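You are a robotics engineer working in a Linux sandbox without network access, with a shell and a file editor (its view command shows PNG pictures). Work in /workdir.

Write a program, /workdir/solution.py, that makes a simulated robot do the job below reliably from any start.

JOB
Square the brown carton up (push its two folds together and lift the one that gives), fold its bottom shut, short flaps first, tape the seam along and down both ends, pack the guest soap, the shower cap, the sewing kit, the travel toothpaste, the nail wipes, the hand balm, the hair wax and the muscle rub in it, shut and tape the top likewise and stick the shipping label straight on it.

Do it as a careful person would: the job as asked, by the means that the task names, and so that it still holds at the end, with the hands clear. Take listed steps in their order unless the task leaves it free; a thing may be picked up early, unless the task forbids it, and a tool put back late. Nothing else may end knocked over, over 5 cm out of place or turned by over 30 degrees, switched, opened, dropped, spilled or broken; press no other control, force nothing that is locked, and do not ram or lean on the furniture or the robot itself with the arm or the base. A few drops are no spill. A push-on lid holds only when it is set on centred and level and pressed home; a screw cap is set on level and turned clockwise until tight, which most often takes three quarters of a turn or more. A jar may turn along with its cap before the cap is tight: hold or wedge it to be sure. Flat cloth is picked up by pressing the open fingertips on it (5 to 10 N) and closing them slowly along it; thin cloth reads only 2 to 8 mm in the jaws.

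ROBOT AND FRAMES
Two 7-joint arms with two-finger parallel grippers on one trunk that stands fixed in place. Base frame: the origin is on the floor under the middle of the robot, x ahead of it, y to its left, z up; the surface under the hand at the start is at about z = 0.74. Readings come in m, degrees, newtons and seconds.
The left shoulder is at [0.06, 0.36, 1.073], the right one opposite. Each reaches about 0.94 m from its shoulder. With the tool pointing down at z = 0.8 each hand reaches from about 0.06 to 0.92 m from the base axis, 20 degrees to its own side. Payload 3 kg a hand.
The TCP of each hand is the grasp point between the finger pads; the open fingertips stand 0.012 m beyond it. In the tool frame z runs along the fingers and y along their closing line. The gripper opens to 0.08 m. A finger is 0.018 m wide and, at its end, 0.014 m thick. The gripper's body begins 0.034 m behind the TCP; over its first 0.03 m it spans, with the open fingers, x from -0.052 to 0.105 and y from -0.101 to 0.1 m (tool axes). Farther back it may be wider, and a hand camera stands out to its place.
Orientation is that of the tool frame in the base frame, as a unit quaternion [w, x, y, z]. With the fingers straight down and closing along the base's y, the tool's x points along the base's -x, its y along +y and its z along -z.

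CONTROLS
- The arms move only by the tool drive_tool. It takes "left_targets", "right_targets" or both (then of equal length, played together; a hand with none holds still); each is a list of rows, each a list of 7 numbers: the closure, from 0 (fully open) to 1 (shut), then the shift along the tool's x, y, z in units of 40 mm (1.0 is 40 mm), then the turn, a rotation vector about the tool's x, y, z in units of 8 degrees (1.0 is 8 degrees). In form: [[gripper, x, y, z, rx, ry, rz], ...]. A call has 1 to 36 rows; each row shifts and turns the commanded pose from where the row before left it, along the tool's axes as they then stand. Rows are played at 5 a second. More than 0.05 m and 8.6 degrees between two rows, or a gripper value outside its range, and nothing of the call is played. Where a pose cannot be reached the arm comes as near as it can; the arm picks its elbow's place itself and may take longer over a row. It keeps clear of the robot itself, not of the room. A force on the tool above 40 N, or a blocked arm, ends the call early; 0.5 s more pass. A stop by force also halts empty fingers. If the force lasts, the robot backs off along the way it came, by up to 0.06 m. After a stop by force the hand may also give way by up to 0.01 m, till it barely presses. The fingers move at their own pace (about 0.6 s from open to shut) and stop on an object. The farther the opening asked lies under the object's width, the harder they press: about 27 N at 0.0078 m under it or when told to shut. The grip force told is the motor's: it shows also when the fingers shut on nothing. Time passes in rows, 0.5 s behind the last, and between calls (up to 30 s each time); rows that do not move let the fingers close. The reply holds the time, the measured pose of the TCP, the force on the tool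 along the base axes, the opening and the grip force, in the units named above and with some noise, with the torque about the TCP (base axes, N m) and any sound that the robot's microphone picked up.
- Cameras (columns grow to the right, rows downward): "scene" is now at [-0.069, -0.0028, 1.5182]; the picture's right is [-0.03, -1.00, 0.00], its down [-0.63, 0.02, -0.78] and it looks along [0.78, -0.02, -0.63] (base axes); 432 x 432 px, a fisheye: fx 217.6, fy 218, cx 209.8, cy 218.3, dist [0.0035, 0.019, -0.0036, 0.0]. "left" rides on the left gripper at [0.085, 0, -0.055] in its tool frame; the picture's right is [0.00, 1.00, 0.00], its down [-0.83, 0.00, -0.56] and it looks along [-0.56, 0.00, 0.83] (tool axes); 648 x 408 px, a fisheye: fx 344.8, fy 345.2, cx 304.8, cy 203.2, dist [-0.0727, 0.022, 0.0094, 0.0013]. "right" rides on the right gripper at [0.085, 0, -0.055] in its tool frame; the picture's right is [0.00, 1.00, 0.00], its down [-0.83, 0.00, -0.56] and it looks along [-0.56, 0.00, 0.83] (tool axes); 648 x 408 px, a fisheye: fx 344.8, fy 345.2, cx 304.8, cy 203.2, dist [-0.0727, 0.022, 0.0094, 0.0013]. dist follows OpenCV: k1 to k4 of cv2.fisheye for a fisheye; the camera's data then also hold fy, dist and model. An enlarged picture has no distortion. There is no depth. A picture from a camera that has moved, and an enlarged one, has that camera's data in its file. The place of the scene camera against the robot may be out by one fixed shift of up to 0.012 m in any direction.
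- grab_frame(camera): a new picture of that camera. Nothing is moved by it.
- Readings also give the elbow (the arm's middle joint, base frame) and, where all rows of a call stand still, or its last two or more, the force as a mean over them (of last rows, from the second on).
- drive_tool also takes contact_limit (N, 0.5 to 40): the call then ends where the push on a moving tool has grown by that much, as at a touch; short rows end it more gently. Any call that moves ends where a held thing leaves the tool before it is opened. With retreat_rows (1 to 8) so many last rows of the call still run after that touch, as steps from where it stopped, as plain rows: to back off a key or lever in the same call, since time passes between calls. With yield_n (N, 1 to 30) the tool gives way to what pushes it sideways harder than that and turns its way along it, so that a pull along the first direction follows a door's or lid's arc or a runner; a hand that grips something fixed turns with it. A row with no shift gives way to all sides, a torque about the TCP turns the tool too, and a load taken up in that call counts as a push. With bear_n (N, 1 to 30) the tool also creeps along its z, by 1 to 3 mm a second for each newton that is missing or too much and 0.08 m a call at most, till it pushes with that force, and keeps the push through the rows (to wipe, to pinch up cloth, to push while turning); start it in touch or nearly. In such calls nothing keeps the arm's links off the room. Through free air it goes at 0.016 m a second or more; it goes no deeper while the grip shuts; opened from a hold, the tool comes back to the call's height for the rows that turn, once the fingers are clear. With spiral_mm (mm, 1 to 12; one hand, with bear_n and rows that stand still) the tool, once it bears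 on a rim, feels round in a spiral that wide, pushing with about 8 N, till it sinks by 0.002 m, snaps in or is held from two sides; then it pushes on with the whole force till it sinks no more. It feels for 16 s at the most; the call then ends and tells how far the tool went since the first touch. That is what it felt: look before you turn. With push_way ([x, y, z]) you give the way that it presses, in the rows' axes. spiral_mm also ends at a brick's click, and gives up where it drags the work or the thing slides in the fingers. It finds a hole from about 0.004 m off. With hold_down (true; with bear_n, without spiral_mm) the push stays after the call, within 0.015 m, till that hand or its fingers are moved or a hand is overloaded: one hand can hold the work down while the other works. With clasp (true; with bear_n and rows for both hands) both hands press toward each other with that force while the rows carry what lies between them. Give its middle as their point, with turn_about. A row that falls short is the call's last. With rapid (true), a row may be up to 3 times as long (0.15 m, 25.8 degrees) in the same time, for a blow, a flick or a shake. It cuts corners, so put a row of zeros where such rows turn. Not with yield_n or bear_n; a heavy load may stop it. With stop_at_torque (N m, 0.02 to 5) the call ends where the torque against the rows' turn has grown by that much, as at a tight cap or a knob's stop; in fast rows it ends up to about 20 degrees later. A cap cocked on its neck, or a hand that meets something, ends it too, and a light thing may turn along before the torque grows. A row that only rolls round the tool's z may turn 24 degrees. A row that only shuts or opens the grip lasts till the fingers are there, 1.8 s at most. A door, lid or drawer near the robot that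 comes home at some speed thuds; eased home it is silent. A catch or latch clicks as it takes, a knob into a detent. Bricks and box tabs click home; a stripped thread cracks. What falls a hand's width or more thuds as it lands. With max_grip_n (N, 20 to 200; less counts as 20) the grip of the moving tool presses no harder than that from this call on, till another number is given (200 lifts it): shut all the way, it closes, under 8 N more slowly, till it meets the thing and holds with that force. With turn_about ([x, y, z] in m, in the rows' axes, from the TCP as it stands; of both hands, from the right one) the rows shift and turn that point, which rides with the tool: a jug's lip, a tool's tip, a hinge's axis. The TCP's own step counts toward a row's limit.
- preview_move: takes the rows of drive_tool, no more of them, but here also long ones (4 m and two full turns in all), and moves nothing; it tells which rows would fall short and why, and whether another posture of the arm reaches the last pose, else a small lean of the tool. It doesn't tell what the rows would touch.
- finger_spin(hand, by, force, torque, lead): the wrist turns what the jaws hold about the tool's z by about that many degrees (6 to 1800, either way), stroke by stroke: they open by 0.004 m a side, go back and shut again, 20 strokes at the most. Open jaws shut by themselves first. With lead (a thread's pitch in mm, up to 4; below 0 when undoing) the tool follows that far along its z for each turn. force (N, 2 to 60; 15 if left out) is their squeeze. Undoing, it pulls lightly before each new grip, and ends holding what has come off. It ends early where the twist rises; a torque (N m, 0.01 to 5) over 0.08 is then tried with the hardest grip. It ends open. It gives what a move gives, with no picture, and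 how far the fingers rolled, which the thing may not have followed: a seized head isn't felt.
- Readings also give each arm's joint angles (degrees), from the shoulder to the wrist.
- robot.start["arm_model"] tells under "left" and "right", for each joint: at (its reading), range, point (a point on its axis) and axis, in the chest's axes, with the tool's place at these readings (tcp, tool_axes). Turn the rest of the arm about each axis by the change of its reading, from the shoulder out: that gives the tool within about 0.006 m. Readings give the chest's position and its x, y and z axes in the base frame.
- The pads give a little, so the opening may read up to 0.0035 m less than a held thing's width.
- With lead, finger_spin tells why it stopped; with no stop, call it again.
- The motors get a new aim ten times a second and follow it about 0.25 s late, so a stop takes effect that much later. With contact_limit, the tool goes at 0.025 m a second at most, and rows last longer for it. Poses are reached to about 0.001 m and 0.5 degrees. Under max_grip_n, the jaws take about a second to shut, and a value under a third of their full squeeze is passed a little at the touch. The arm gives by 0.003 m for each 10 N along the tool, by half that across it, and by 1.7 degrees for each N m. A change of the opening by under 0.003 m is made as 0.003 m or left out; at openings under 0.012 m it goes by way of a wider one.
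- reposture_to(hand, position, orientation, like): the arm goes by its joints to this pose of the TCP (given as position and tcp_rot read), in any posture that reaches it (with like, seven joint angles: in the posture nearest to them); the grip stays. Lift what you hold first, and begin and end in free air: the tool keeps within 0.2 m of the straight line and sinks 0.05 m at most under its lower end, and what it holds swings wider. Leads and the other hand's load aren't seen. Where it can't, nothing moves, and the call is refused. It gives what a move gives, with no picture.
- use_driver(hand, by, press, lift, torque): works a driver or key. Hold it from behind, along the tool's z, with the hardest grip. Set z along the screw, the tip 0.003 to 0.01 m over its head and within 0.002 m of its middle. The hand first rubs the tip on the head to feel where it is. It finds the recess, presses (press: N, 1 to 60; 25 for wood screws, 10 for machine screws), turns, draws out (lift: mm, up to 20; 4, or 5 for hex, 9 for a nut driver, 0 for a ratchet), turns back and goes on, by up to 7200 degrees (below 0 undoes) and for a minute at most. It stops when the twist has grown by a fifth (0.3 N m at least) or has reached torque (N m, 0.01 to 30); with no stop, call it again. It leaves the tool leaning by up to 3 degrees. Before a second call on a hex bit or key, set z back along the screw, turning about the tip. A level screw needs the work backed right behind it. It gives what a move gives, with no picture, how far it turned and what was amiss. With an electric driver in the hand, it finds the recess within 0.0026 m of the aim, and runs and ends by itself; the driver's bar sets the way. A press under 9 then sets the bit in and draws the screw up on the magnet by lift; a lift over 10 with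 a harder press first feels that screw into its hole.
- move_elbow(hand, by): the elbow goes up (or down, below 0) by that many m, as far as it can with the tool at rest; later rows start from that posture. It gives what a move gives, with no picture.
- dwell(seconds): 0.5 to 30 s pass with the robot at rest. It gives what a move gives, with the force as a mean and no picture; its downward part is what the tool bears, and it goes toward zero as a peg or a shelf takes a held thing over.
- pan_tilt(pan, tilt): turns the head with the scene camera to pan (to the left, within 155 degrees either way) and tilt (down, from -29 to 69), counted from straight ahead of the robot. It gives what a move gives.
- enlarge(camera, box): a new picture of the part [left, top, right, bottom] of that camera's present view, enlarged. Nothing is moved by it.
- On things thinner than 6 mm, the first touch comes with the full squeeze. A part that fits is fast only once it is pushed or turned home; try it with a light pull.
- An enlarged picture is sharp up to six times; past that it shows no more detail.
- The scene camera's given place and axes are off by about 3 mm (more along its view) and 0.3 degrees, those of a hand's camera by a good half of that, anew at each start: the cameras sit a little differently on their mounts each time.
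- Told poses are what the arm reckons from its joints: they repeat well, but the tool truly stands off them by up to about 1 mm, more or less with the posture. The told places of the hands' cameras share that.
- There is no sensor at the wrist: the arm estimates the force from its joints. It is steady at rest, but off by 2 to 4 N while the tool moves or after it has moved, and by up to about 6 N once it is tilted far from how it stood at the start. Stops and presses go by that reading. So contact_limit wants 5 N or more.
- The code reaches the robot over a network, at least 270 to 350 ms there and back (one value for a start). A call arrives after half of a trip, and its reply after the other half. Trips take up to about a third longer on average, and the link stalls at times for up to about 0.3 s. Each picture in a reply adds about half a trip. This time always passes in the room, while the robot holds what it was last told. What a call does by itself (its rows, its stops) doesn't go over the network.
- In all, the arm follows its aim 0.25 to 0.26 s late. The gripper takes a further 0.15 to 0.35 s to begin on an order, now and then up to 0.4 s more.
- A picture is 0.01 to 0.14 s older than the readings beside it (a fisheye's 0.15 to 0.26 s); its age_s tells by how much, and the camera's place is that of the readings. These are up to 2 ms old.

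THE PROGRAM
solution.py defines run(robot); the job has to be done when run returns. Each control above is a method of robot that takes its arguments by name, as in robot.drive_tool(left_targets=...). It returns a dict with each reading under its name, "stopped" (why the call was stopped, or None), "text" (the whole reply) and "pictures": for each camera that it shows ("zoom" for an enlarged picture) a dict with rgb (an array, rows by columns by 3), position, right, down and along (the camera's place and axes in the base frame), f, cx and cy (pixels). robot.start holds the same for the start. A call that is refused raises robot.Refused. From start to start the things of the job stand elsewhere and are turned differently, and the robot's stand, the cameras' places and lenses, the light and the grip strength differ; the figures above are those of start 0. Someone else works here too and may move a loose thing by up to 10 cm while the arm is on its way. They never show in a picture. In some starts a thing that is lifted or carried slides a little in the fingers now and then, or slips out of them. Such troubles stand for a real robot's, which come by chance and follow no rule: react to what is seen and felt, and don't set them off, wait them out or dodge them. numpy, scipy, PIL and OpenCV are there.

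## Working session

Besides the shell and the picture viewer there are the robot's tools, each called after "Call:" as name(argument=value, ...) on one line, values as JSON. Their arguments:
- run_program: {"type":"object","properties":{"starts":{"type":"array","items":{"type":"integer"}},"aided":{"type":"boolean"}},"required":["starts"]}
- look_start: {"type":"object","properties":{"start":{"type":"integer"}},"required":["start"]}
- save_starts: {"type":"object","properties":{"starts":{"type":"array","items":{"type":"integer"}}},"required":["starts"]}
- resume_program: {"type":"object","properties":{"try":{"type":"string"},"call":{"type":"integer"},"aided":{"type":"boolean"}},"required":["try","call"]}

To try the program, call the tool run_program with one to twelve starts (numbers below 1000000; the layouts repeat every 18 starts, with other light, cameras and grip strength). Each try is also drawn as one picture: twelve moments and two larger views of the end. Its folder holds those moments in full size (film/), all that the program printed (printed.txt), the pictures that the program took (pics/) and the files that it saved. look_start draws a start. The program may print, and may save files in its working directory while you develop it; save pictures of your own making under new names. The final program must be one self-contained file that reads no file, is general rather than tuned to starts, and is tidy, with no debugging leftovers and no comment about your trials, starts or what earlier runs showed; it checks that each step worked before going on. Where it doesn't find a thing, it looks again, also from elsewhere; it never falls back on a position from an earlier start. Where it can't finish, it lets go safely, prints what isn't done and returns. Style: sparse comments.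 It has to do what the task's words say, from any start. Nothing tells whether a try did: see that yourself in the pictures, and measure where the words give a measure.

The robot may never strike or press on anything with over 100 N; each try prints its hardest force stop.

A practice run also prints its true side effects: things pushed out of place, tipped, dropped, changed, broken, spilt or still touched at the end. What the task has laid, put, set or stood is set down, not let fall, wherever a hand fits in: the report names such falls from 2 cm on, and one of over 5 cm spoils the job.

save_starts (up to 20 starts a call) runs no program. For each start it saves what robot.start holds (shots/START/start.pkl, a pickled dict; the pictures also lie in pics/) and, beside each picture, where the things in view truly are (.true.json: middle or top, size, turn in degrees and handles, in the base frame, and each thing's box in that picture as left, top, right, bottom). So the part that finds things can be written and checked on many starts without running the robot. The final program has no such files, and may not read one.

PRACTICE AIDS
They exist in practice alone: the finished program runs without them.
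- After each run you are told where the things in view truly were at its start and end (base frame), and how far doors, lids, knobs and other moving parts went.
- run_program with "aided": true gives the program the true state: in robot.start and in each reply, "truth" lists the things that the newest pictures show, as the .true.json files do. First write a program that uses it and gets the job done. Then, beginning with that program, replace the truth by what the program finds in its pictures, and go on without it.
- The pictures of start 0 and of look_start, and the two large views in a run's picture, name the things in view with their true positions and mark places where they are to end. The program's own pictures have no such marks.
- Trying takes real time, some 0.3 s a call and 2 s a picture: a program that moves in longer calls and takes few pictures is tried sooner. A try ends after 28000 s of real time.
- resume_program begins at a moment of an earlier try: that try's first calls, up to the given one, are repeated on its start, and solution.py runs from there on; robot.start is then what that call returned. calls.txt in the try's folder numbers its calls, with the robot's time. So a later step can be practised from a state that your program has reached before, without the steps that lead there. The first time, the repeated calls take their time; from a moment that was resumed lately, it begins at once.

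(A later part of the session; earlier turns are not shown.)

```bash
cd /workdir && cat src/a_base.py src/b_shapes.py src/c_see.py
```

```text
"""Squares a flat carton up, tapes its bottom, packs it, tapes its top and labels it."""
from dataclasses import dataclass

import cv2
import numpy as np
from scipy.spatial.transform import Rotation

SIDE = {'left': 1, 'right': -1}
TABLE = 0.74
TIP, HALF_FINGER = 0.012, 0.009

LONG, WIDE, CARD, FLAP = 0.22, 0.15, 0.0035, 0.075
LONG_CREASE, SHORT_CREASE = 0.051, 0.047  # above the carton's middle
TOP, END, FLANK = 0.0528, LONG / 2 + CARD, WIDE / 2 + CARD
TALL = LONG_CREASE + FLAP
LABEL_HEIGHT, LABEL_LONG, LABEL_WIDE = 0.075, 0.114, 0.076

# name: size, hue, least strength of colour, range of lightness
GOODS = {
    'guest soap': ((.062, .042, .026), 89, .4, (-3, 1)),
    'shower cap': ((.060, .040, .024), -58, .3, (0, 1)),
    'sewing kit': ((.064, .042, .022), 6, .85, (-.45, 1)),
    'travel toothpaste': ((.084, .028, .026), -168, .5, (-3, 1)),
    'nail wipes': ((.070, .030, .030), -38, .6, (-3, 0)),
    'hand balm': ((.040, .040, .036), -107, .4, (-3, 1)),
    'hair wax': ((.040, .040, .036), -7, .45, (-3, -.25)),
    'muscle rub': ((.040, .040, .036), 143, .45, (-3, 1)),
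}
# name: where in the carton its middle goes, and how far behind that the fingers hold it
BERTHS = {
    'guest soap': (0, -.023, -.008), 'shower cap': (.07, -.023, .017), 'sewing kit': (-.07, -.023, .017),
    'travel toothpaste': (.047, -.027, 0), 'nail wipes': (-.047, -.027, 0),
    'hand balm': (.052, .023, 0), 'hair wax': (.005, .023, 0), 'muscle rub': (-.052, .023, 0),
}
CARD_HUE, TAPE_HUE, GUN_HUE = 5, 11, -35


class Trouble(Exception):
    pass


# ---------------------------------------------------------------- geometry

def shift(x, y=None, z=None):
    T = np.eye(4)
    T[:3, 3] = x if y is None else (x, y, z)
    return T


def turn(axis, degrees):
    T = np.eye(4)
    i, j = {'x': (1, 2), 'y': (2, 0), 'z': (0, 1)}[axis]
    T[i, i] = T[j, j] = cos(degrees)
    T[j, i], T[i, j] = sin(degrees), -sin(degrees)
    return T


def sin(degrees):
    return np.sin(np.radians(degrees))


def cos(degrees):
    return np.cos(np.radians(degrees))


def wrap(degrees, period=360):
    return (degrees + period / 2) % period - period / 2


def flat(x, y, yaw, z=TABLE):
    return shift(x, y, z) @ turn('z', yaw)


def yaw_of(T):
    return np.degrees(np.arctan2(T[1, 0], T[0, 0]))


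def apply(T, points):
    return np.asarray(points, float) @ T[:3, :3].T + T[:3, 3]


def inverse(T):
    return np.linalg.inv(T)


def rotvec(T):
    return Rotation.from_matrix(T[:3, :3]).as_rotvec()


def apart(A, B):
    D = inverse(A) @ B
    return np.linalg.norm(D[:3, 3]), np.degrees(np.linalg.norm(rotvec(D)))


def blend(A, B, share):
    T = shift(A[:3, 3] + (B[:3, 3] - A[:3, 3]) * share)
    T[:3, :3] = A[:3, :3] @ Rotation.from_rotvec(rotvec(inverse(A) @ B) * share).as_matrix()
    return T


def raised(T, by):
    return shift(0, 0, by) @ T


def tool(point, heading=0., lean=0., roll=0.):
    """Fingers down, then leant so that they point along `heading`. Unless rolled, the camera is behind them."""
    return shift(point) @ turn('z', heading) @ turn('y', 180 - lean) @ turn('z', roll)


def fingertip(point, heading=0., lean=0., edge=0):
    """The tool with its tip at a point: the tip's middle, or its edge toward (1) or away from (-1) the heading."""
    return tool(point, heading, lean) @ shift(edge * HALF_FINGER, 0, -TIP)


def both(path):
    return {hand: path(side) for hand, side in SIDE.items()}


def block(xs, ys, zs):
    return np.array([[x, y, z] for x in xs for y in ys for z in zs], float)


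def drum(x, y, radius, zs):
    return np.array([[x + radius * cos(a), y + radius * sin(a), z] for a in range(0, 360, 20) for z in zs])


def placed(T, parts):
    return [apply(T, part) for part in parts]


# ---------------------------------------------------------------- shapes, each a list of convex parts

GUN_RED = [block((-.153, -.023), (-.027, -.008), (.016, .044)), drum(.034, .009, .037, [.053])]
GUN = GUN_RED + [drum(.034, .009, .054, (0, .058)), block((-.03, .154), (-.063, -.01), (0, .055))]
LABEL = [block((-LABEL_LONG / 2, LABEL_LONG / 2), (-LABEL_WIDE / 2, LABEL_WIDE / 2), [LABEL_HEIGHT])]
FEEDER = LABEL + [block((-.03, .08), (-.058, .058), (0, LABEL_HEIGHT))]


def tube_shape(angle):
    """The carton on its side, from flat (0) to square (90), about the middle of the wall that it lies on."""
    low = [(y, z) for y in (LONG / 2 + .001, -LONG / 2 - .001) for z in (.001, .009)]
    high = [(y - WIDE * cos(angle), z + WIDE * sin(angle)) for y, z in low]
    return [np.array([[x, y, z] for x in (-TALL, TALL) for y, z in low + high])]


def carton_shape(height, flaps):
    """The upright carton about its middle; the flaps (near, far, left, right) count inward from upright."""
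    parts = [block((-END, END), (-FLANK, FLANK), (-height, LONG_CREASE))]
    for heading, angle in zip((180, 0, 90, -90), flaps):
        out, half, crease = (LONG / 2, WIDE / 2, SHORT_CREASE) if heading % 180 == 0 else (WIDE / 2, LONG / 2, LONG_CREASE)
        hinge = turn('z', heading) @ shift(out + CARD / 2, 0, crease) @ turn('y', -angle)
        parts.append(apply(hinge, block((-CARD / 2, CARD / 2), (-half, half), (0, FLAP))))
    return parts


def hand_points(opening):
    across = np.linspace(-.101, .101, 15)
    fingers = [[x, side * (opening / 2 + y), z] for side in (-1, 1) for x in (-.009, 0, .009)
               for y, z in ((0, TIP), (.007, TIP), (.014, TIP), (.014, -.004), (.02, -.018), (.025, -.03))]
    return np.vstack([fingers, block((-.02, 0, .02), across, [-.034]), block((-.03, .03), across, (-.06, -.1)),
                      block([-.052], (-.016, 0, .016), (-.04, -.06, -.082)),
                      block((.073, .09, .107), (-.014, 0, .014), (-.045, -.08)), drum(0, 0, .046, (-.11, -.15, -.2))])


@dataclass(eq=False)
class Good:
    name: str
    size: tuple
    round: bool
    pose: np.ndarray

    def shape(self, pose=None):
        a, b, height = self.size
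        part = drum(0, 0, a / 2, (0, height)) if self.round else block((-a / 2, a / 2), (-b / 2, b / 2), (0, height))
        return [apply(self.pose if pose is None else pose, part)]


# ---------------------------------------------------------------- pictures

def fill(image, corners, value=1):
    cv2.fillConvexPoly(image, cv2.convexHull(np.int32(corners * 8)), value, shift=3)


def disc(width):
    return cv2.getStructuringElement(cv2.MORPH_ELLIPSE, (width, width))


class View:
    """A hand camera's picture, freed of its distortion, its colours measured against the bare table's."""
    FOCAL, WIDTH, HEIGHT = 320., 900, 520

    def __init__(self, picture, pose, opening):
        self.position = np.array(picture['position'])
        self.axes = np.array([picture['right'], picture['down'], picture['along']])
        x, y = np.meshgrid((np.arange(self.WIDTH) - self.WIDTH / 2) / self.FOCAL,
                           (np.arange(self.HEIGHT) - self.HEIGHT / 2) / self.FOCAL)
        radius = np.hypot(x, y) + 1e-9
        angle = np.arctan(radius)
        scale = angle * np.polyval([*picture['dist'][::-1], 1], angle ** 2) / radius
        u = np.float32(picture['cx'] + picture['f'] * x * scale)
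        v = np.float32(picture['cy'] + picture['fy'] * y * scale)
        rows, columns = picture['rgb'].shape[:2]
        own = [np.array([[x, side * (opening / 2 + y), z] for x in (-.01, .01) for y, z in
                         ((-.002, .013), (.015, .013), (-.002, -.01), (.029, -.034), (.006, -.034))])
               for side in (-1, 1)] + [block((0, .022), (-.1, .1), [-.034])]
        self.seen = (u > 0) & (v > 0) & (u < columns - 1) & (v < rows - 1) & ~self.mask(placed(pose, own))
        self.weight = np.float32(self.seen * np.cos(angle) ** 3)
        self.measure_colours(cv2.remap(picture['rgb'], u, v, cv2.INTER_LINEAR))

    def measure_colours(self, rgb):
        g = np.log(cv2.GaussianBlur(np.float32(rgb), (0, 0), .7) + 12)
        tones = np.dstack([g[..., 0] - g[..., 2], 1.5 * g[..., 1] - .75 * (g[..., 0] + g[..., 2]), g.mean(2)])
        blue = self.seen & (tones[..., 0] < -.08) & (abs(tones[..., 1]) < .18) & (tones[..., 2] > 3.9)
        table = np.median(tones[blue], 0) if blue.any() else np.float32([-.2, 0, 4.8])

        def smooth(layer):
            small = cv2.resize(layer, None, fx=1 / 6, fy=1 / 6, interpolation=cv2.INTER_AREA)
            return cv2.resize(cv2.GaussianBlur(small, (0, 0), 4), (self.WIDTH, self.HEIGHT))

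        off = tones - table
        for tolerance in (.14, .08):
            bare = self.seen & (np.hypot(off[..., 0], off[..., 1]) < tolerance) & (abs(off[..., 2] + .2) < .6)
            bare = cv2.erode(np.float32(bare), disc(5))
            off = tones - (smooth(tones * bare[..., None]) + .002 * table) / (smooth(bare)[..., None] + .002)
        warm, green, self.light = off.transpose(2, 0, 1)
        odd = np.hypot(warm, green) + np.interp(self.light, (-2, -.8, -.7, 0, 1), (1, -.1, -.1, 0, .3))
        self.thing = cv2.morphologyEx(np.float32(np.clip(odd / .06 - 2, -1, 1)), cv2.MORPH_CLOSE, disc(3))
        self.hue = np.degrees(np.arctan2(green, warm - .22))
        self.strength = np.hypot(green, warm - .22)

    def coloured(self, hue, strength, light=(-3, 1), tolerance=16):
        lit = (self.light > light[0]) & (self.light < light[1])
        return (abs(wrap(self.hue - hue)) < tolerance) & (self.strength > strength) & lit

    def white(self):
        pale = np.uint8((self.thing > 0) & (self.strength < .3) & (self.light > -.05))
        return cv2.morphologyEx(pale, cv2.MORPH_CLOSE, disc(15)) > 0

    def project(self, points):
        d = (points - self.position) @ self.axes.T
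        return d[..., :2] / np.maximum(d[..., 2:], .01) * self.FOCAL + (self.WIDTH / 2, self.HEIGHT / 2)

    def mask(self, parts, margin=0):
        out = np.zeros((self.HEIGHT, self.WIDTH), np.uint8)
        for part in parts:
            fill(out, self.project(part))
        return cv2.dilate(out, disc(2 * margin + 1)) > 0

    def sample(self, layer, points):
        uv = np.float32(self.project(points))
        return cv2.remap(np.float32(layer * self.seen), uv[..., 0], uv[..., 1], cv2.INTER_LINEAR)


class Evidence:
    """For each pixel of some views, from -1 to 1, whether it shows the thing that is looked for."""

    def __init__(self, views, layer):
        self.views = views
        self.layers = [np.float32(layer(view) * view.weight) for view in views]

    def covered(self, parts):
        total = 0.
        for view, layer in zip(self.views, self.layers):
            outlines = [view.project(part) for part in parts]
            corners = np.vstack(outlines)
            low, high = (np.int32(np.clip(c, 0, (view.WIDTH, view.HEIGHT))) for c in (corners.min(0), corners.max(0) + 2))
            if (high > low).all():
                mask = np.zeros((high - low)[::-1], np.uint8)
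                for outline in outlines:
                    fill(mask, outline - low)
                total += cv2.mean(layer[low[1]:high[1], low[0]:high[0]], mask)[0] * cv2.countNonZero(mask)
        return total

    def agreement(self, parts):
        masks = [view.mask(parts) for view in self.views]
        area = sum(view.weight[mask].sum() for view, mask in zip(self.views, masks))
        return sum(layer[mask].sum() for layer, mask in zip(self.layers, masks)) / (area + 20)

    def explains(self, parts):
        share = self.covered(parts) / (sum(layer[layer > 0].sum() for layer in self.layers) + 20)
        self.debug = self.agreement(parts), share
        return self.agreement(parts) > .45 and share > .5

    def fit(self, shape, starts, steps, halvings=5):
        """The numbers, from the best of the starts on, for which the shape covers the most evidence."""
        best = np.array(max(starts, key=lambda p: self.covered(shape(*p))), float)
        score = self.covered(shape(*best))
        for level in range(halvings + 1):
            for _ in range(15):
                before = best
                for step in np.diag(steps) / 2 ** level:
                    for trial in (best + step, best - step):
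                        if (value := self.covered(shape(*trial))) > score:
                            best, score = trial, value
                            break
                if best is before:
                    break
                while (value := self.covered(shape(*(trial := 2 * best - before)))) > score:
                    before, best, score = best, trial, value
        return best

    def locate(self, parts, x, y, yaws, step=.008):
        """Where a rigid thing stands on the table, and how well the pictures bear that out."""
        pose = flat(*self.fit(lambda *p: placed(flat(*p), parts), [(x, y, yaw) for yaw in yaws], (step, step, 6)))
        return pose, self.agreement(placed(pose, parts))


class Plan:
    """A grid over the table, seen from above."""
    CELL, CORNER, SIZE = .0025, np.array([.35, -.9]), (320, 640)
    POINTS = np.dstack([*(np.indices(SIZE) * CELL + CORNER[:, None, None]), np.full(SIZE, TABLE)])

    @classmethod
    def of(cls, views, layer, height=0.):
        return np.array([view.sample(layer(view), cls.POINTS + (0, 0, height)) for view in views])

    @classmethod
    def peak(cls, grid, width):
        smooth = cv2.GaussianBlur(np.float32(grid), (0, 0), width / cls.CELL / 3)
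        return (*cls.POINTS[np.unravel_index(smooth.argmax(), cls.SIZE)][:2], smooth.max())

    @classmethod
    def heights(cls, parts):
        grid = np.zeros(cls.SIZE, np.float32)
        for part in sorted(parts, key=lambda p: p[:, 2].max()):
            fill(grid, (part[:, 1::-1] - cls.CORNER[::-1]) / cls.CELL, float(part[:, 2].max() - TABLE))
        return grid

    @classmethod
    def at(cls, grid, points):
        index = np.clip(np.rint((points[..., :2] - cls.CORNER) / cls.CELL), 0, np.array(cls.SIZE) - 1).astype(int)
        return grid[index[..., 0], index[..., 1]]

    @classmethod
    def depth(cls, region):
        return cv2.distanceTransform(np.uint8(region), cv2.DIST_L2, 5) * cls.CELL

    @classmethod
    def grown(cls, grid, by):
        return cv2.dilate(np.float32(grid), disc(2 * round(by / cls.CELL) + 1))
```

```bash
cd /workdir && cat src/d_find.py src/e_arms.py src/f_plan.py
```

```text
# ---------------------------------------------------------------- finding things

def find_table(views):
    bare = cv2.erode(np.uint8((Plan.of(views, lambda v: v.thing) < -.5).any(0)), disc(5))
    _, labels, stats, _ = cv2.connectedComponentsWithStats(bare)
    if len(stats) < 2:
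        raise Trouble('the table is not in view')
    large = np.flatnonzero(stats[1:, cv2.CC_STAT_AREA] > .15 * stats[1:, cv2.CC_STAT_AREA].max()) + 1
    table = np.zeros(Plan.SIZE, np.uint8)
    fill(table, cv2.boxPoints(cv2.minAreaRect(cv2.findNonZero(np.uint8(np.isin(labels, large))))))
    return cv2.dilate(table, disc(5)) > 0


def over(view, region):
    """The pixels whose rays meet the table's plane within a region of the plan."""
    x, y = np.meshgrid(np.arange(view.WIDTH) - view.WIDTH / 2, np.arange(view.HEIGHT) - view.HEIGHT / 2)
    rays = np.dstack([x, y, np.full(x.shape, view.FOCAL)]) @ view.axes
    reach = (TABLE - view.position[2]) / np.minimum(rays[..., 2:], -1e-3)
    return Plan.at(region, view.position + rays * reach) > 0


def card_evidence(views, table, others):
    def layer(view):
        card = view.coloured(CARD_HUE, .3)
        return np.where(card, over(view, table) & ~view.mask(others), np.minimum(view.thing, -.2))
    return Evidence(views, layer)


def find_gun(views, table, expected=None):
    def red(view):
        return view.coloured(GUN_HUE, .6)
    x, y, _ = Plan.peak(Plan.of(views, red, .053).sum(0) * table, .07)
    starts = [(*apply(flat(x, y, yaw), (-.034, -.009, 0))[:2], yaw) for yaw in range(-180, 180, 10)]
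    if expected is not None:
        starts.append((*expected[:2, 3], yaw_of(expected)))
    evidence = Evidence(views, lambda v: 2. * red(v) - 1)
    pose = flat(*evidence.fit(lambda *p: placed(flat(*p), GUN_RED), starts, (.004, .004, 3)))
    return pose if evidence.agreement(placed(pose, GUN_RED)) > .5 else None


def narrow(region, width):
    """The parts of a region of the plan that are nowhere as wide as that."""
    wide = cv2.morphologyEx(np.uint8(region), cv2.MORPH_OPEN, disc(round(width / Plan.CELL)))
    return region & (Plan.grown(wide, .005) == 0)


def find_label(views, table, expected=None):
    white = cv2.morphologyEx(Plan.of(views, View.white, LABEL_HEIGHT).max(0), cv2.MORPH_CLOSE, disc(9)) > .5
    dark = Plan.of(views, lambda v: (v.light < -.45) & (v.strength < .3), LABEL_HEIGHT).max(0)
    inner = Plan.depth(narrow(white, .095) & table) > .025
    x, y, _ = Plan.peak(inner * cv2.GaussianBlur(dark, (0, 0), 15), .06)
    if expected is not None:
        x, y = expected[:2, 3]
    pose, fit = Evidence(views, lambda v: 2. * v.white() - 1).locate(LABEL, x, y, range(-75, 90, 15))
    return flat(*pose[:2, 3], wrap(yaw_of(pose), 180)) if fit > .35 else None


def find_tube(views, table, others):
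    """The pose of the carton that lies on its side, and the angle between its walls."""
    evidence = card_evidence(views, table, others)
    x, y, _ = Plan.peak(Plan.of(views, lambda v: v.coloured(CARD_HUE, .3)).sum(0) * table, .25)
    starts = [(x, y + WIDE / 2 * cos(angle), yaw, angle) for yaw in range(-30, 31, 10) for angle in (1, 30, 55, 80)]

    def shape(x, y, yaw, angle):
        return placed(flat(x, y, yaw), tube_shape(max(angle, 0)))
    *pose, angle = best = evidence.fit(shape, starts, (.02, .02, 6, 8), 6)
    return (flat(*pose), max(angle, 0)) if evidence.explains(shape(*best)) else None


def find_carton(views, table, others, height, expected, flaps):
    """The pose of the middle of the upright carton, and the angles of its upper flaps."""
    evidence = card_evidence(views, table, others)
    x, y, _ = Plan.peak(Plan.of(views, lambda v: v.coloured(CARD_HUE, .3), height).prod(0) * table, .2)
    starts = [(*expected[:2, 3], yaw_of(expected))] + [(x, y, yaw_of(expected) + yaw) for yaw in range(-90, 90, 15)]

    def shape(x, y, yaw, *flaps):
        return placed(flat(x, y, yaw, TABLE + height), carton_shape(height, np.clip(flaps, -100, 90)))
    pose = evidence.fit(lambda *p: shape(*p, *flaps), starts, (.008, .008, 4), 3)
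    best = evidence.fit(shape, [(*pose, *flaps)], (.004, .004, 2, 16, 16, 16, 16), 4)
    if not evidence.explains(shape(*best)):
        return None
    return flat(*best[:3], TABLE + height), np.clip(best[3:], -100, 90)


def find_clutter(views, table, known):
    """Heights for whatever else hides the table: the wider, the taller it is taken to be."""
    bare = (Plan.of(views, lambda v: v.thing) < -.5).any(0) | (Plan.grown(Plan.heights(known), .015) > 0)
    return 3 * np.maximum(Plan.depth(~bare) - .008, 0) * table


def good_evidence(views, table, others):
    return Evidence(views, lambda v: np.where(over(v, table) & ~v.mask(others), v.thing, np.minimum(v.thing, 0)))


def find_goods(views, table, others, names):
    """Each good by its colour among the small things on the table, then its place by its outline."""
    free = {view: ~view.mask(others, 4) for view in views}
    solid = Plan.of(views, lambda v: v.thing * free[v], .018)
    small = narrow((solid.min(0) > -.3) & (solid.max(0) > .3) & (Plan.depth(table) > .012), .08)
    small = cv2.morphologyEx(np.uint8(small), cv2.MORPH_OPEN, disc(7))
    looks = Plan.of(views, free.get, .018).sum(0) + .5
    goods = []
    for name in names:
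        size, *colour = GOODS[name]
        tinted = Plan.of(views, lambda v: v.coloured(*colour, 8) & free[v], size[2] - .006).sum(0) / looks
        x, y, amount = Plan.peak(tinted * small, .05)
        if amount > .015:
            x, y, _ = Plan.peak(small * (np.linalg.norm(Plan.POINTS[..., :2] - (x, y), axis=2) < .04), .05)
            goods.append(Good(name, size, size[0] == size[1], flat(x, y, 0)))
            goods[-1].amount = amount
    rough = {good: [apply(good.pose, drum(0, 0, .012, (0, .02)))] for good in goods}
    for _ in range(2):
        for good in goods:
            evidence = good_evidence(views, table, others + [p for g in goods if g is not good for p in rough[g]])
            good.pose, good.fit = evidence.locate(good.shape(np.eye(4)), *good.pose[:2, 3], range(0, 180, 15))
            rough[good] = good.shape()
    return goods


# ---------------------------------------------------------------- moving

def heading_of(T):
    return np.degrees(np.arctan2(-T[..., 1, 0] - T[..., 0, 1], T[..., 1, 1] - T[..., 0, 0]))


def from_shoulder(hand, point):
    return point - (.06, .36 * SIDE[hand], 1.073)


def twist(hand, T):
    """How far the wrist is rolled from the middle of its range."""
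    out = from_shoulder(hand, T[..., :3, 3])
    return wrap(heading_of(T) - np.degrees(np.arctan2(out[..., 1], out[..., 0])) + 45 * SIDE[hand])


def reachable(hand, T, limit=.708):
    wrist = from_shoulder(hand, T[..., :3, 3] - .2104 * T[..., :3, 2])
    along = (wrist * T[..., :3, 2]).sum(-1)
    across = np.sqrt((wrist ** 2).sum(-1) - along ** 2)
    return (np.hypot(along, across - .088) < limit) & (abs(twist(hand, T)) < 155)


def sweep(hand, A, B):
    """Poses from A to B, with the wrist rolling the way round that it can."""
    by = wrap(heading_of(B) - heading_of(A))
    if max(A[2, 2], B[2, 2]) < -.6:
        by += 360 * round((twist(hand, B) - twist(hand, A) - by) / 360)
    return [blend(A, B @ turn('z', by), share) @ turn('z', -by * share) for share in np.linspace(0, 1, 5)]


class Arms:
    def __init__(self, robot):
        self.robot, self.now, self.said = robot, robot.start, ''
        self.aim = {hand: self.pose(hand) for hand in SIDE}
        self.opening = {hand: self.width(hand) for hand in SIDE}

    def pose(self, hand):
        T = shift(self.now[hand + '_position'])
        T[:3, :3] = Rotation.from_quat(np.roll(self.now[hand + '_tcp_rot'], -1)).as_matrix()
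        return T

    def width(self, hand):
        return self.now[hand + '_width']

    def force(self, hand):
        return np.array(self.now[hand + '_force'])

    def view(self, hand):
        return View(self.robot.grab_frame(camera=hand)['pictures'][hand], self.pose(hand), self.width(hand))

    def sync(self, *hands):
        for hand in hands:
            self.aim[hand] = self.pose(hand)

    def row(self, hand, T):
        step, self.aim[hand] = inverse(self.aim[hand]) @ T, T
        return [float(v) for v in (np.clip(1 - self.opening[hand] / .08, 0, 1), *step[:3, 3] / .04, *np.degrees(rotvec(step)) / 8)]

    def go(self, left=None, right=None, speed=.22, spin=40., rest=0, **options):
        """Drives the hands, in step, through a pose or a list of poses each."""
        paths = {hand: [self.aim[hand], *np.reshape(path, (-1, 4, 4))]
                 for hand, path in zip(SIDE, (left, right)) if path is not None}
        legs = max(map(len, paths.values())) - 1
        paths = {hand: path + path[-1:] * (legs + 2 - len(path)) for hand, path in paths.items()}
        rows = [5 * max(max(np.divide(apart(*path[i:i + 2]), (speed, spin))) for path in paths.values()) for i in range(legs)]
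        marks = np.cumsum([0] + [n + 1e-9 if n < 2 else np.ceil(n) for n in rows])
        steps = np.interp(np.linspace(0, marks[-1], int(np.ceil(marks[-1])) + 1)[1:], marks, range(legs + 1))
        steps = [*steps] + [legs] * rest
        for first in range(0, len(steps), 36):
            targets = {hand + '_targets': [self.row(hand, blend(*path[int(s):int(s) + 2], s % 1)) for s in steps[first:first + 36]]
                       for hand, path in paths.items()}
            self.now = self.robot.drive_tool(**targets, **options)
            self.said += self.now['text']
            if self.now['stopped']:
                self.sync(*paths)
                raise Trouble(self.now['stopped'])
            if 'out of reach' in self.now['text']:
                self.sync(*paths)
        if any((np.array(apart(self.aim[hand], path[-1])) > (.006, 4)).any() for hand, path in paths.items()):
            raise Trouble('a pose is out of reach')

    def travel(self, height, speed=.22, **goals):
        """Up to a height, across and down to the goals, all of it in free air."""
        def lifted(T):
            return raised(T, max(0, height - T[2, 3]))
        self.go(**{hand: sweep(hand, lifted(self.aim[hand]), lifted(goal)) + [goal] for hand, goal in goals.items()},
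                speed=speed, rest=1)
        self.sync(*goals)

    def move_by(self, speed=.15, **shifts):
        self.go(**{hand: shift(by) @ self.aim[hand] for hand, by in shifts.items()}, speed=speed)

    def jaws(self, hand, opening):
        self.opening[hand] = opening
        self.go(**{hand: self.aim[hand]}, rest=3)
        return self.width(hand)

    def reposture(self, hand, T, like):
        try:
            self.now = self.robot.reposture_to(hand=hand, position=T[:3, 3].tolist(), like=like,
                                               orientation=np.roll(Rotation.from_matrix(T[:3, :3]).as_quat(), 1).tolist())
        except self.robot.Refused as refusal:
            raise Trouble(str(refusal))
        self.sync(hand)
        if self.now['stopped']:
            raise Trouble(self.now['stopped'])


# ---------------------------------------------------------------- choosing grips and places

@dataclass
class Grip:
    hand: str
    pose: np.ndarray  # of the tool, in the good's frame
    width: float
    opening: float
    cost: float


class Obstacles:
    def __init__(self, heights):
        self.heights = heights
        self.tight, self.roomy = Plan.grown(heights, .003), Plan.grown(heights, .01)

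    def cost(self, hand, poses, opening, limit=.708):
        """For each pose of the tool: 0 where the hand has room, 1 where it has little, else infinite."""
        cost = np.full(len(poses), np.inf)
        fine = reachable(hand, poses, limit) & reachable(hand, raised(poses, .18), limit)
        points = hand_points(opening) @ poses[fine, :3, :3].transpose(0, 2, 1) + poses[fine, None, :3, 3]
        tight, roomy = ((points[..., 2] - TABLE - Plan.at(grid, points)).min(1) > .002 for grid in (self.tight, self.roomy))
        cost[fine] = np.where(roomy, 0, np.where(tight, 1, np.inf))
        return cost


def grips(good, obstacles, packing, limit=.708):
    """The ways to take a good where it stands, the best first. For packing it is taken across, and nearly from above."""
    length, width, height = good.size
    steepest = (15 if good.round else 25) if packing else 45
    ways = [(heading, width, 0) for heading in range(0, 360, 15 if good.round else 180)]
    if not good.round and not packing and length < .072:
        ways += [(90, length, 1), (270, length, 1)]
    found = []
    for hand in SIDE:
        for heading, across, penalty in ways:
            most = .004 if good.round else (length + width - across) / 2 - .012
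            offsets = [BERTHS[good.name][2]] if packing else np.linspace(-most, most, 5)
            tries = [(lean, offset) for lean in range(-steepest, steepest + 1, 5) for offset in offsets]
            poses = np.array([turn('z', heading) @ tool((-offset, 0, min(height - .002, .032)), 0, lean) for lean, offset in tries])
            for slack in (.024, .012):
                opening = min(across + slack, .08)
                costs = obstacles.cost(hand, good.pose @ poses, opening, limit) + abs(twist(hand, good.pose @ poses)) / 300
                costs += [abs(lean) / 30 + abs(offset) * 40 - 60 * (opening - across) + penalty for lean, offset in tries]
                best = costs.argmin()
                if costs[best] < np.inf:
                    far_side = SIDE[hand] * good.pose[1, 3] < -.02
                    found.append(Grip(hand, poses[best], across, opening, costs[best] + far_side))
    return sorted(found, key=lambda grip: grip.cost)


def free_place(good, grip, now, later, allowed):
    """The best place within `allowed` to which this grip can bring the good now, and from which it can be packed later."""
    length, width, height = good.size
    cells = Plan.POINTS[::5, ::5][allowed[::5, ::5]]
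    places = np.repeat([turn('z', yaw) for yaw in range(0, 360, 30)], len(cells), 0)
    places[:, :3, 3] = np.tile(cells, (12, 1))
    foot = drum(0, 0, width / 2, [0]) if good.round else block(np.linspace(-.5, .5, 7) * length, (-width / 2, width / 2), [0])
    foot = foot @ places[:, :3, :3].transpose(0, 2, 1) + places[:, None, :3, 3]
    gap = Plan.at(Plan.depth(now.heights < .002), foot).min(1)
    fine = Plan.at(allowed, foot).all(1) & (gap > .012)
    places, gap = places[fine], gap[fine]
    cost = now.cost(grip.hand, places @ grip.pose, grip.opening) + np.interp(gap, (.012, .036, .1), (2, 0, .6))
    cost += np.min([later.cost(grip.hand, places @ tool((0, 0, height - .002), heading), width + .024)
                    for heading in range(0, 360, 90 if good.round else 180)], 0)
    cost += abs(twist(grip.hand, places @ grip.pose) - twist(grip.hand, good.pose @ grip.pose)) / 400
    cost += np.linalg.norm(places[:, :2, 3] - good.pose[:2, 3], axis=1)
    return (cost.min(), places[cost.argmin()]) if len(cost) else (np.inf, None)


def pull(good, obstacles):
    """A hand, its shut fingertips' pose on the good's top, and the poses through which they draw it within reach."""
    hand = 'left' if good.pose[1, 3] > 0 else 'right'
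    out = from_shoulder(hand, good.pose[:3, 3])
    outward = np.degrees(np.arctan2(out[1], out[0]))
    middle = good.pose[:3, 3] + (0, 0, good.size[2])
    presses = np.array([fingertip(middle - short * np.array([*way(outward), 0]), outward + 180 + aside, -lean, 1)
                        for short in (0, .004, .008) for lean in (30, 35, 40, 45) for aside in (0, -15, 15)])
    fine = obstacles.cost(hand, presses, 0, .712) < np.inf
    if not fine.any():
        return None
    press = inverse(good.pose) @ presses[fine.argmax()]
    for distance in (.04, .06, .08, .1):
        for aside in (0, -30, 30, -60, 60):
            for spin in [0] if good.round else (0, -20, 20, -40, 40):
                end = shift(*-distance * way(outward + aside), 0) @ good.pose @ turn('z', spin)
                path = np.array([blend(good.pose, end, share) for share in np.linspace(0, 1, 6)])
                clear = not any(Plan.at(obstacles.heights, good.shape(pose)[0]).any() for pose in path[1:])
                if clear and (obstacles.cost(hand, path @ press, 0, .712) < np.inf).all():
                    if grips(Good(good.name, good.size, good.round, end), obstacles, False, .698):
                        return hand, press, path
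```

```bash
cd /workdir && cat src/g_poses.py && sed -n 1,260p src/h_job.py
```

```text
# ---------------------------------------------------------------- where the hands go, in the carton's frames

def way(degrees):
    return np.array([cos(degrees), sin(degrees)])


def at_folds(left, right, left_lean, right_lean):
    """A fingertip of each hand at (y, z) on the lying carton, the cameras facing each other."""
    return {'left': fingertip((0, *left), 90, -left_lean, -1), 'right': fingertip((0, *right), -90, right_lean, -1)}


def squeezing(angle, squeeze):
    """The left fold held down and the right one lifted, both pushed together."""
    left = LONG / 2 + .002 - squeeze + CARD * sin(angle) * (angle > 30), np.interp(angle, (15, 35), (.0036, .0061))
    right = -LONG / 2 - WIDE * cos(angle) + squeeze, WIDE * sin(angle) - .004
    return at_folds(left, right, 10, np.interp(angle, (10, 40), (8, 0)))


def bending(angle, wall=None, gap=0.):
    """The tube bent to an angle; it rolls up on its right lower edge, so that its right wall stands at `wall`."""
    wall = np.interp(angle, (0, 35, 50, 60, 90, 120, 150), (0, 35, 48, 52, 65, 82, 100)) if wall is None else wall
    foot = np.array([-LONG / 2 + np.interp(angle, (35, 90, 150), (0, -.02, 0)), CARD])
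    up, out, lean = way(180 - wall), CARD * way(90 - wall) + (gap, 0), .4 * max(0, angle - 70)
    left = foot + LONG * way(angle - wall) + .01 * up + out
    right = foot + WIDE * up - out - .007 * way(180 - max(wall, 90 - lean))
    return at_folds(left, right, max(10, wall - 28), -lean)


def clasping(frame, half):
    return both(lambda side: frame @ fingertip((0, side * half, 0), 90 * side, -80, -1))


def on_flap(angle, along, off, out=WIDE / 2, crease=LONG_CREASE):
    """The point (outward, up) that lies `along` a flap from its crease and `off` its outer face."""
    return (out + CARD / 2, crease) + along * way(90 + angle) + (off + CARD / 2) * way(angle)


def on_short_flap(angle, along, off):
    return on_flap(angle, along, off, LONG / 2, SHORT_CREASE)


def tucking_across(side, angle, gap=0.):
    """The back of a wide open finger on a short flap, while the seam runs from left to right."""
    out, z = on_short_flap(angle, .035, gap)
    return turn('z', -90) @ fingertip((0, side * (out + .053), z))


def tucking(side, angle, gap=0.):
    """A finger of the open left hand on the near short flap, the shut right hand on the far one."""
    thick, aside = (.013, .0465) if side > 0 else (.026, 0)
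    out, z = on_short_flap(angle, .05, gap + thick / 2 * abs(cos(angle)) + .003 * sin(angle))
    return fingertip((-side * (out + aside), 0, z), 90 * side, -20)


def on_long_flap(side, angle, along, lean, gap=0., face=1, x=0.):
    """Fingertips on the outer (1) or inner (-1) face of a long flap."""
    out, z = on_flap(angle, along, face * (CARD / 2 + gap + HALF_FINGER * abs(cos(angle + lean))) - CARD / 2)
    return fingertip((x, side * out, z), -90 * side, lean)


def folding(side, angle, gap=0.):
    return on_long_flap(side, angle, .05, np.interp(angle, (0, 90), (45, 30)), gap)


def splaying(side, angle, gap=0.):
    return on_long_flap(side, angle, .045, 15, gap, -1)


def shoving(side, angle, gap=0., x=0.):
    """Fingers that slant by 45 degrees: their backs lift a splayed long flap by its edge, then their tips fold it."""
    if angle >= -45:
        return on_long_flap(side, angle, np.interp(angle, (-45, 20), (.06, .048)), 45, gap, x=x)
    out, z = on_flap(angle, FLAP, 0) - .015 * way(45) - (HALF_FINGER + gap) * way(135)
    return fingertip((x, side * out, z), -90 * side, 45)


def palming(gap):
    """The left hand's body across both short flaps, its shut fingers between them."""
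    return tool((0, .042, SHORT_CREASE + CARD / 2 + gap), -90, -5) @ shift(0, 0, .034)


def straddling(gap, angle=90):
    """The left hand's fingers on either side of the seam at its near end, the outer one on the left flap."""
    out, z = on_flap(angle, .048, gap)
    return fingertip((-.08, out - .029, z), 0, 20, 1)


def steadying(gap):
    return fingertip((0, .05, TOP + gap), -90, 40, 1)


GUN_GRIP = tool((-.042, -.0175, .032))
ROLLER = inverse(GUN_GRIP) @ shift(.1415, -.0505, .029)
ROLLER_RADIUS, HANDLE = .012, .022


def rolling(x, z, tilt):
    """The hand that holds the gun nose down, its roller across the seam at (x, z), tilted toward the robot."""
    return shift(x, 0, z) @ turn('y', 90 - tilt) @ turn('x', 90) @ inverse(ROLLER)


# ---------------------------------------------------------------- the job

def within(frame, poses):
    return {hand: frame @ np.array(path) for hand, path in poses.items()}


def through(poses):
    return {hand: [pair[hand] for pair in poses] for hand in SIDE}


def require(condition, trouble):
    if not condition:
        raise Trouble(trouble)


class Job:
    def __init__(self, robot):
        self.arms = Arms(robot)
        self.table = self.clutter = self.spot = self.gun = self.label = None
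        self.tube, self.angle = None, 0
        self.carton, self.height, self.flaps = None, TALL, np.zeros(4)
        self.goods, self.unpacked = [], list(GOODS)

    # ------------------------------------------------------------ looking

    def fixtures(self):
        return [part for pose, shape in ((self.gun, GUN), (self.label, FEEDER)) if pose is not None for part in placed(pose, shape)]

    def loose(self, but=None):
        return [part for good in self.goods if good is not but for part in good.shape()]

    def card(self):
        if self.carton is None:
            return placed(self.tube, tube_shape(self.angle if self.angle > 6 else 0))
        return placed(self.carton, carton_shape(self.height, self.flaps))

    def overviews(self):
        """Pictures of the whole table, each time from elsewhere."""
        for x, aside in ((.66, 0), (.6, -.08), (.64, .07)):
            views = []
            self.arms.opening.update(left=.08, right=.08)
            for y in ((.33, -.18), (.08, -.48)):
                self.arms.travel(1.05, **{hand: tool((x, y[i] + aside, 1.11), 0, -12) for i, hand in enumerate(SIDE)})
                views += [self.arms.view(hand) for hand in SIDE]
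            yield views

    def survey(self):
        for views in self.overviews():
            self.table = find_table(views)
            self.gun, self.label = find_gun(views, self.table), find_label(views, self.table)
            tube = find_tube(views, self.table, self.fixtures())
            if tube and self.gun is not None and self.label is not None:
                self.tube, self.angle = tube
                if self.see_goods(views):
                    break
        else:
            raise Trouble('not all things of the job were found')
        self.clutter = find_clutter(views, self.table, self.fixtures() + self.card() + self.loose())
        x = max(.645, Plan.POINTS[self.table][:, 0].min() + .1)
        self.spot = flat(x, max(0, self.gun[1, 3] + .34), -400 * (x - .645))

    def see_goods(self, views):
        self.goods = find_goods(views, self.table, self.fixtures() + self.card(), self.unpacked)
        return len(self.goods) == len(self.unpacked)

    def look_for_goods(self):
        require(any(self.see_goods(views) for views in self.overviews()), 'one of the goods is lost')

    def close_views(self):
        """Pictures of the carton's place from the front corners, each time from elsewhere."""
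        x, y = self.spot[:2, 3]
        height = 1.12 if self.height > TOP else 1.05
        for back, aside in ((.13, .22), (.17, .16), (.08, .27)):
            self.arms.opening.update(left=0, right=0)
            self.arms.travel(height - .06, **both(lambda side: tool((x - back, y + side * aside, height))))
            yield [self.arms.view(hand) for hand in SIDE]

    def look_at_tube(self):
        for views in self.close_views():
            if found := find_tube(views, self.table, self.fixtures() + self.loose()):
                self.tube, self.angle = found
                return
        raise Trouble('the carton does not lie where it should')

    def look_at_carton(self, expected, flaps):
        for views in self.close_views():
            if found := find_carton(views, self.table, self.fixtures() + self.loose(), self.height, expected, flaps):
                self.carton, self.flaps = found
                return views
        raise Trouble('the carton does not stand as it should')

    # ------------------------------------------------------------ goods

    def obstacles(self, parts):
        return Obstacles(np.maximum(Plan.heights(self.fixtures() + parts), self.clutter))

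    def carry_height(self):
        return .88 if self.carton is None else .96

    def flat_spot(self):
        return flat(self.spot[0, 3], self.spot[1, 3] + .036, 0)

    def lane(self):
        """The part of the table that the carton, the hands and the gun need."""
        room = [block((-.3, x), (-.3, y), [1]) for x, y in ((.105, .245), (.135, .155), (.275, .05))]
        parts = placed(flat(*self.spot[:2, 3], 0), room)
        if self.carton is None:
            parts += [np.vstack(placed(self.tube, tube_shape(0)) + placed(self.flat_spot(), tube_shape(0)))]
        return Plan.grown(Plan.heights(parts), .008) > 0

    def open_carton(self):
        return placed(raised(self.spot, TOP), carton_shape(TOP, (0, 0, -78, -78)))

    def approach(self, good, hand, pose, opening):
        """Brings the hand over the good, has a close look, and goes down to `pose` in the good's frame."""
        arms = self.arms
        other, = set(SIDE) - {hand}
        parked = tool((.5, .45 * SIDE[other], 1.05))
        if apart(arms.aim[other], parked)[0] > .02:
            arms.travel(self.carry_height(), **{other: parked})
        arms.opening[hand] = max(opening, .04)
        arms.travel(self.carry_height(), **{hand: raised(good.pose @ pose, .06)})
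        evidence = good_evidence([arms.view(hand)], self.table, self.fixtures() + self.card() + self.loose(good))
        seen, fit = evidence.locate(good.shape(np.eye(4)), *good.pose[:2, 3], [yaw_of(good.pose)], .004)
        if good.round:
            seen[:3, :3] = good.pose[:3, :3]
        distance, angle = apart(seen, good.pose)
        require(fit > .6 and distance < .012 and angle < 15, f'the {good.name} is not where it was')
        good.pose, arms.opening[hand] = seen, opening
        arms.go(**{hand: [raised(seen @ pose, z) for z in (.06, .03)]}, speed=.06)
        arms.go(**{hand: seen @ pose}, contact_limit=12)

    def take(self, good, grip):
        self.approach(good, grip.hand, grip.pose, grip.opening)
        require(abs(self.arms.jaws(grip.hand, 0) - grip.width) < .005, f'the {good.name} is not well gripped')

    def draw_near(self, candidates):
        for good in candidates:
            if plan := pull(good, self.obstacles(self.card() + self.loose(good))):
                hand, press, path = plan
                move = inverse(good.pose) @ path
                self.approach(good, hand, raised(press, .004), 0)
                self.arms.go(**{hand: good.pose @ raised(press, -.003)}, speed=.02)
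                self.arms.go(**{hand: good.pose @ move @ raised(press, -.003)}, speed=.04, spin=15)
                self.arms.move_by(**{hand: (0, 0, .06)})
                good.pose = good.pose @ move[-1]
                return True

    def release(self, good, grip, slack):
        width = self.arms.width(grip.hand)
        require(width > .015, f'the {good.name} slipped out')
        self.arms.jaws(grip.hand, min(width + slack, .08))
        self.arms.move_by(**{grip.hand: (0, 0, self.carry_height() - self.arms.aim[grip.hand][2, 3])})

    def set_aside(self, candidates):
        """Moves one of these goods to a free place."""
        later = self.obstacles(self.open_carton())
        allowed = (Plan.depth(self.table) > .025) & ~self.lane()
        for good in candidates:
            now = self.obstacles(self.card() + self.loose(good))
            plans = [(*free_place(good, grip, now, later, allowed), grip) for grip in grips(good, now, False)[:4]]
            cost, place, grip = min(plans, key=lambda plan: plan[0] + plan[2].cost, default=(np.inf, None, None))
            if cost < np.inf:
                self.take(good, grip)
                self.arms.travel(self.carry_height(), **{grip.hand: raised(place @ grip.pose, .02)})
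                self.arms.go(**{grip.hand: raised(place @ grip.pose, .001)}, speed=.03)
                self.release(good, grip, grip.opening - grip.width)
                good.pose = place
                return True

    def make_room(self):
        """Clears the carton's lane of goods, and slides the flat carton to its spot."""
        later = self.obstacles(self.open_carton())
        for _ in range(3 * len(GOODS)):
            lane = self.lane()
            awkward = [good for good in self.goods if Plan.at(lane, good.shape()[0]).any() or not grips(good, later, True)]
            awkward.sort(key=lambda good: good.pose[0, 3])
            if self.set_aside(awkward):
                continue
            distance, angle = apart(self.tube, self.flat_spot())
            if self.angle < 12 and (distance > .012 or angle > 4):
                self.slide_flat()
            elif not self.draw_near(awkward):
                require(not any(Plan.at(lane, good.shape()[0]).any() for good in self.goods), 'goods stay in the way')
                return
        raise Trouble('the goods stay in the way')

    def put_in(self, good, grip):
        x, y, behind = BERTHS[good.name]
        heading = 180 if x < 0 else 0
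        berth = self.carton @ shift(x, y, LONG_CREASE + CARD - .034) @ turn('z', heading) @ tool((-behind, 0, 0))
        self.take(good, grip)
        self.arms.travel(self.carry_height(), **{grip.hand: raised(berth, self.carry_height() - berth[2, 3])})
        self.arms.go(**{grip.hand: raised(berth, .075)}, speed=.12)
        self.arms.go(**{grip.hand: berth}, contact_limit=12)
        self.release(good, grip, .012)
        self.goods.remove(good)
        self.unpacked.remove(good.name)

    def pack(self):
        for _ in range(2 * len(GOODS)):
            for good in self.goods:
                if ways := grips(good, self.obstacles(self.card() + self.loose(good)), True):
                    self.put_in(good, ways[0])
                    break
            else:
                if not self.goods:
                    return self.look_at_carton(self.carton, self.flaps)
                require(self.set_aside(self.goods) or self.draw_near(self.goods), 'the goods cannot be reached')
        raise Trouble('the goods cannot be taken')

    # ------------------------------------------------------------ the carton

    def slide_flat(self):
        def pressing(pose, z):
            return within(pose, {'left': fingertip((-.02, .05, z), 0, 15, 1), 'right': fingertip((0, -.2, z), -90)})
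        goal = self.flat_spot()
        self.arms.opening.update(left=.04, right=.04)
        self.arms.travel(.9, **pressing(self.tube, .025))
        self.arms.go(**pressing(self.tube, .0055), speed=.03, rest=1)
        self.arms.go(**through([pressing(blend(self.tube, goal, share), .0055) for share in (.5, 1)]), speed=.08, spin=15, rest=1)
        self.arms.go(**pressing(goal, .03))
        self.look_at_tube()

    def bend_open(self):
        arms, tube, start = self.arms, self.tube, self.angle
        arms.opening.update(left=.06, right=.06)
        if start < 12:
            arms.travel(.9, **within(raised(tube, .025), squeezing(2.3, -.006)))
            arms.go(**within(tube, squeezing(2.3, -.006)), speed=.03, rest=1)
            arms.go(**within(tube, squeezing(2.3, .017)), speed=.03, rest=2)
            lifting = [squeezing(*pair) for pair in ((6, .016), (10, .014), (15, .01), (20, .007), (30, .004), (35, .003))]
            arms.go(**within(tube, through(lifting)), speed=.03, rest=1)
            start = 35
        else:
            arms.travel(1, **within(raised(tube, .03), bending(start, start, .015)))
            arms.go(**within(tube, through([bending(start, start, .015), bending(start, start)])), speed=.05)
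        arms.go(**within(tube, through([bending(angle) for angle in np.linspace(start, 137, 21)])), speed=.06, rest=2)
        back = [bending(130), bending(120), bending(110, 90), bending(100, 90), bending(90, 82)]
        arms.go(**within(tube, through(back)), speed=.06)
        arms.move_by(left=(0, .03, .02), right=(0, -.03, .02))

    def square_up(self):
        for _ in range(6):
            distance, angle = apart(self.tube, self.flat_spot())
            if self.angle > 72:
                return
            if self.angle < 12 and (distance > .012 or angle > 4):
                self.slide_flat()
            else:
                self.bend_open()
                self.look_at_tube()
        raise Trouble('the carton does not open')

    def tip_over(self, start, hold, half, end, lift):
        """Clasps the carton, whose middle is at `start`, and tips it forward by a quarter turn to stand at `end`."""
        def at(share, z, squeeze=.007):
            middle = blend(start, end, share)
```

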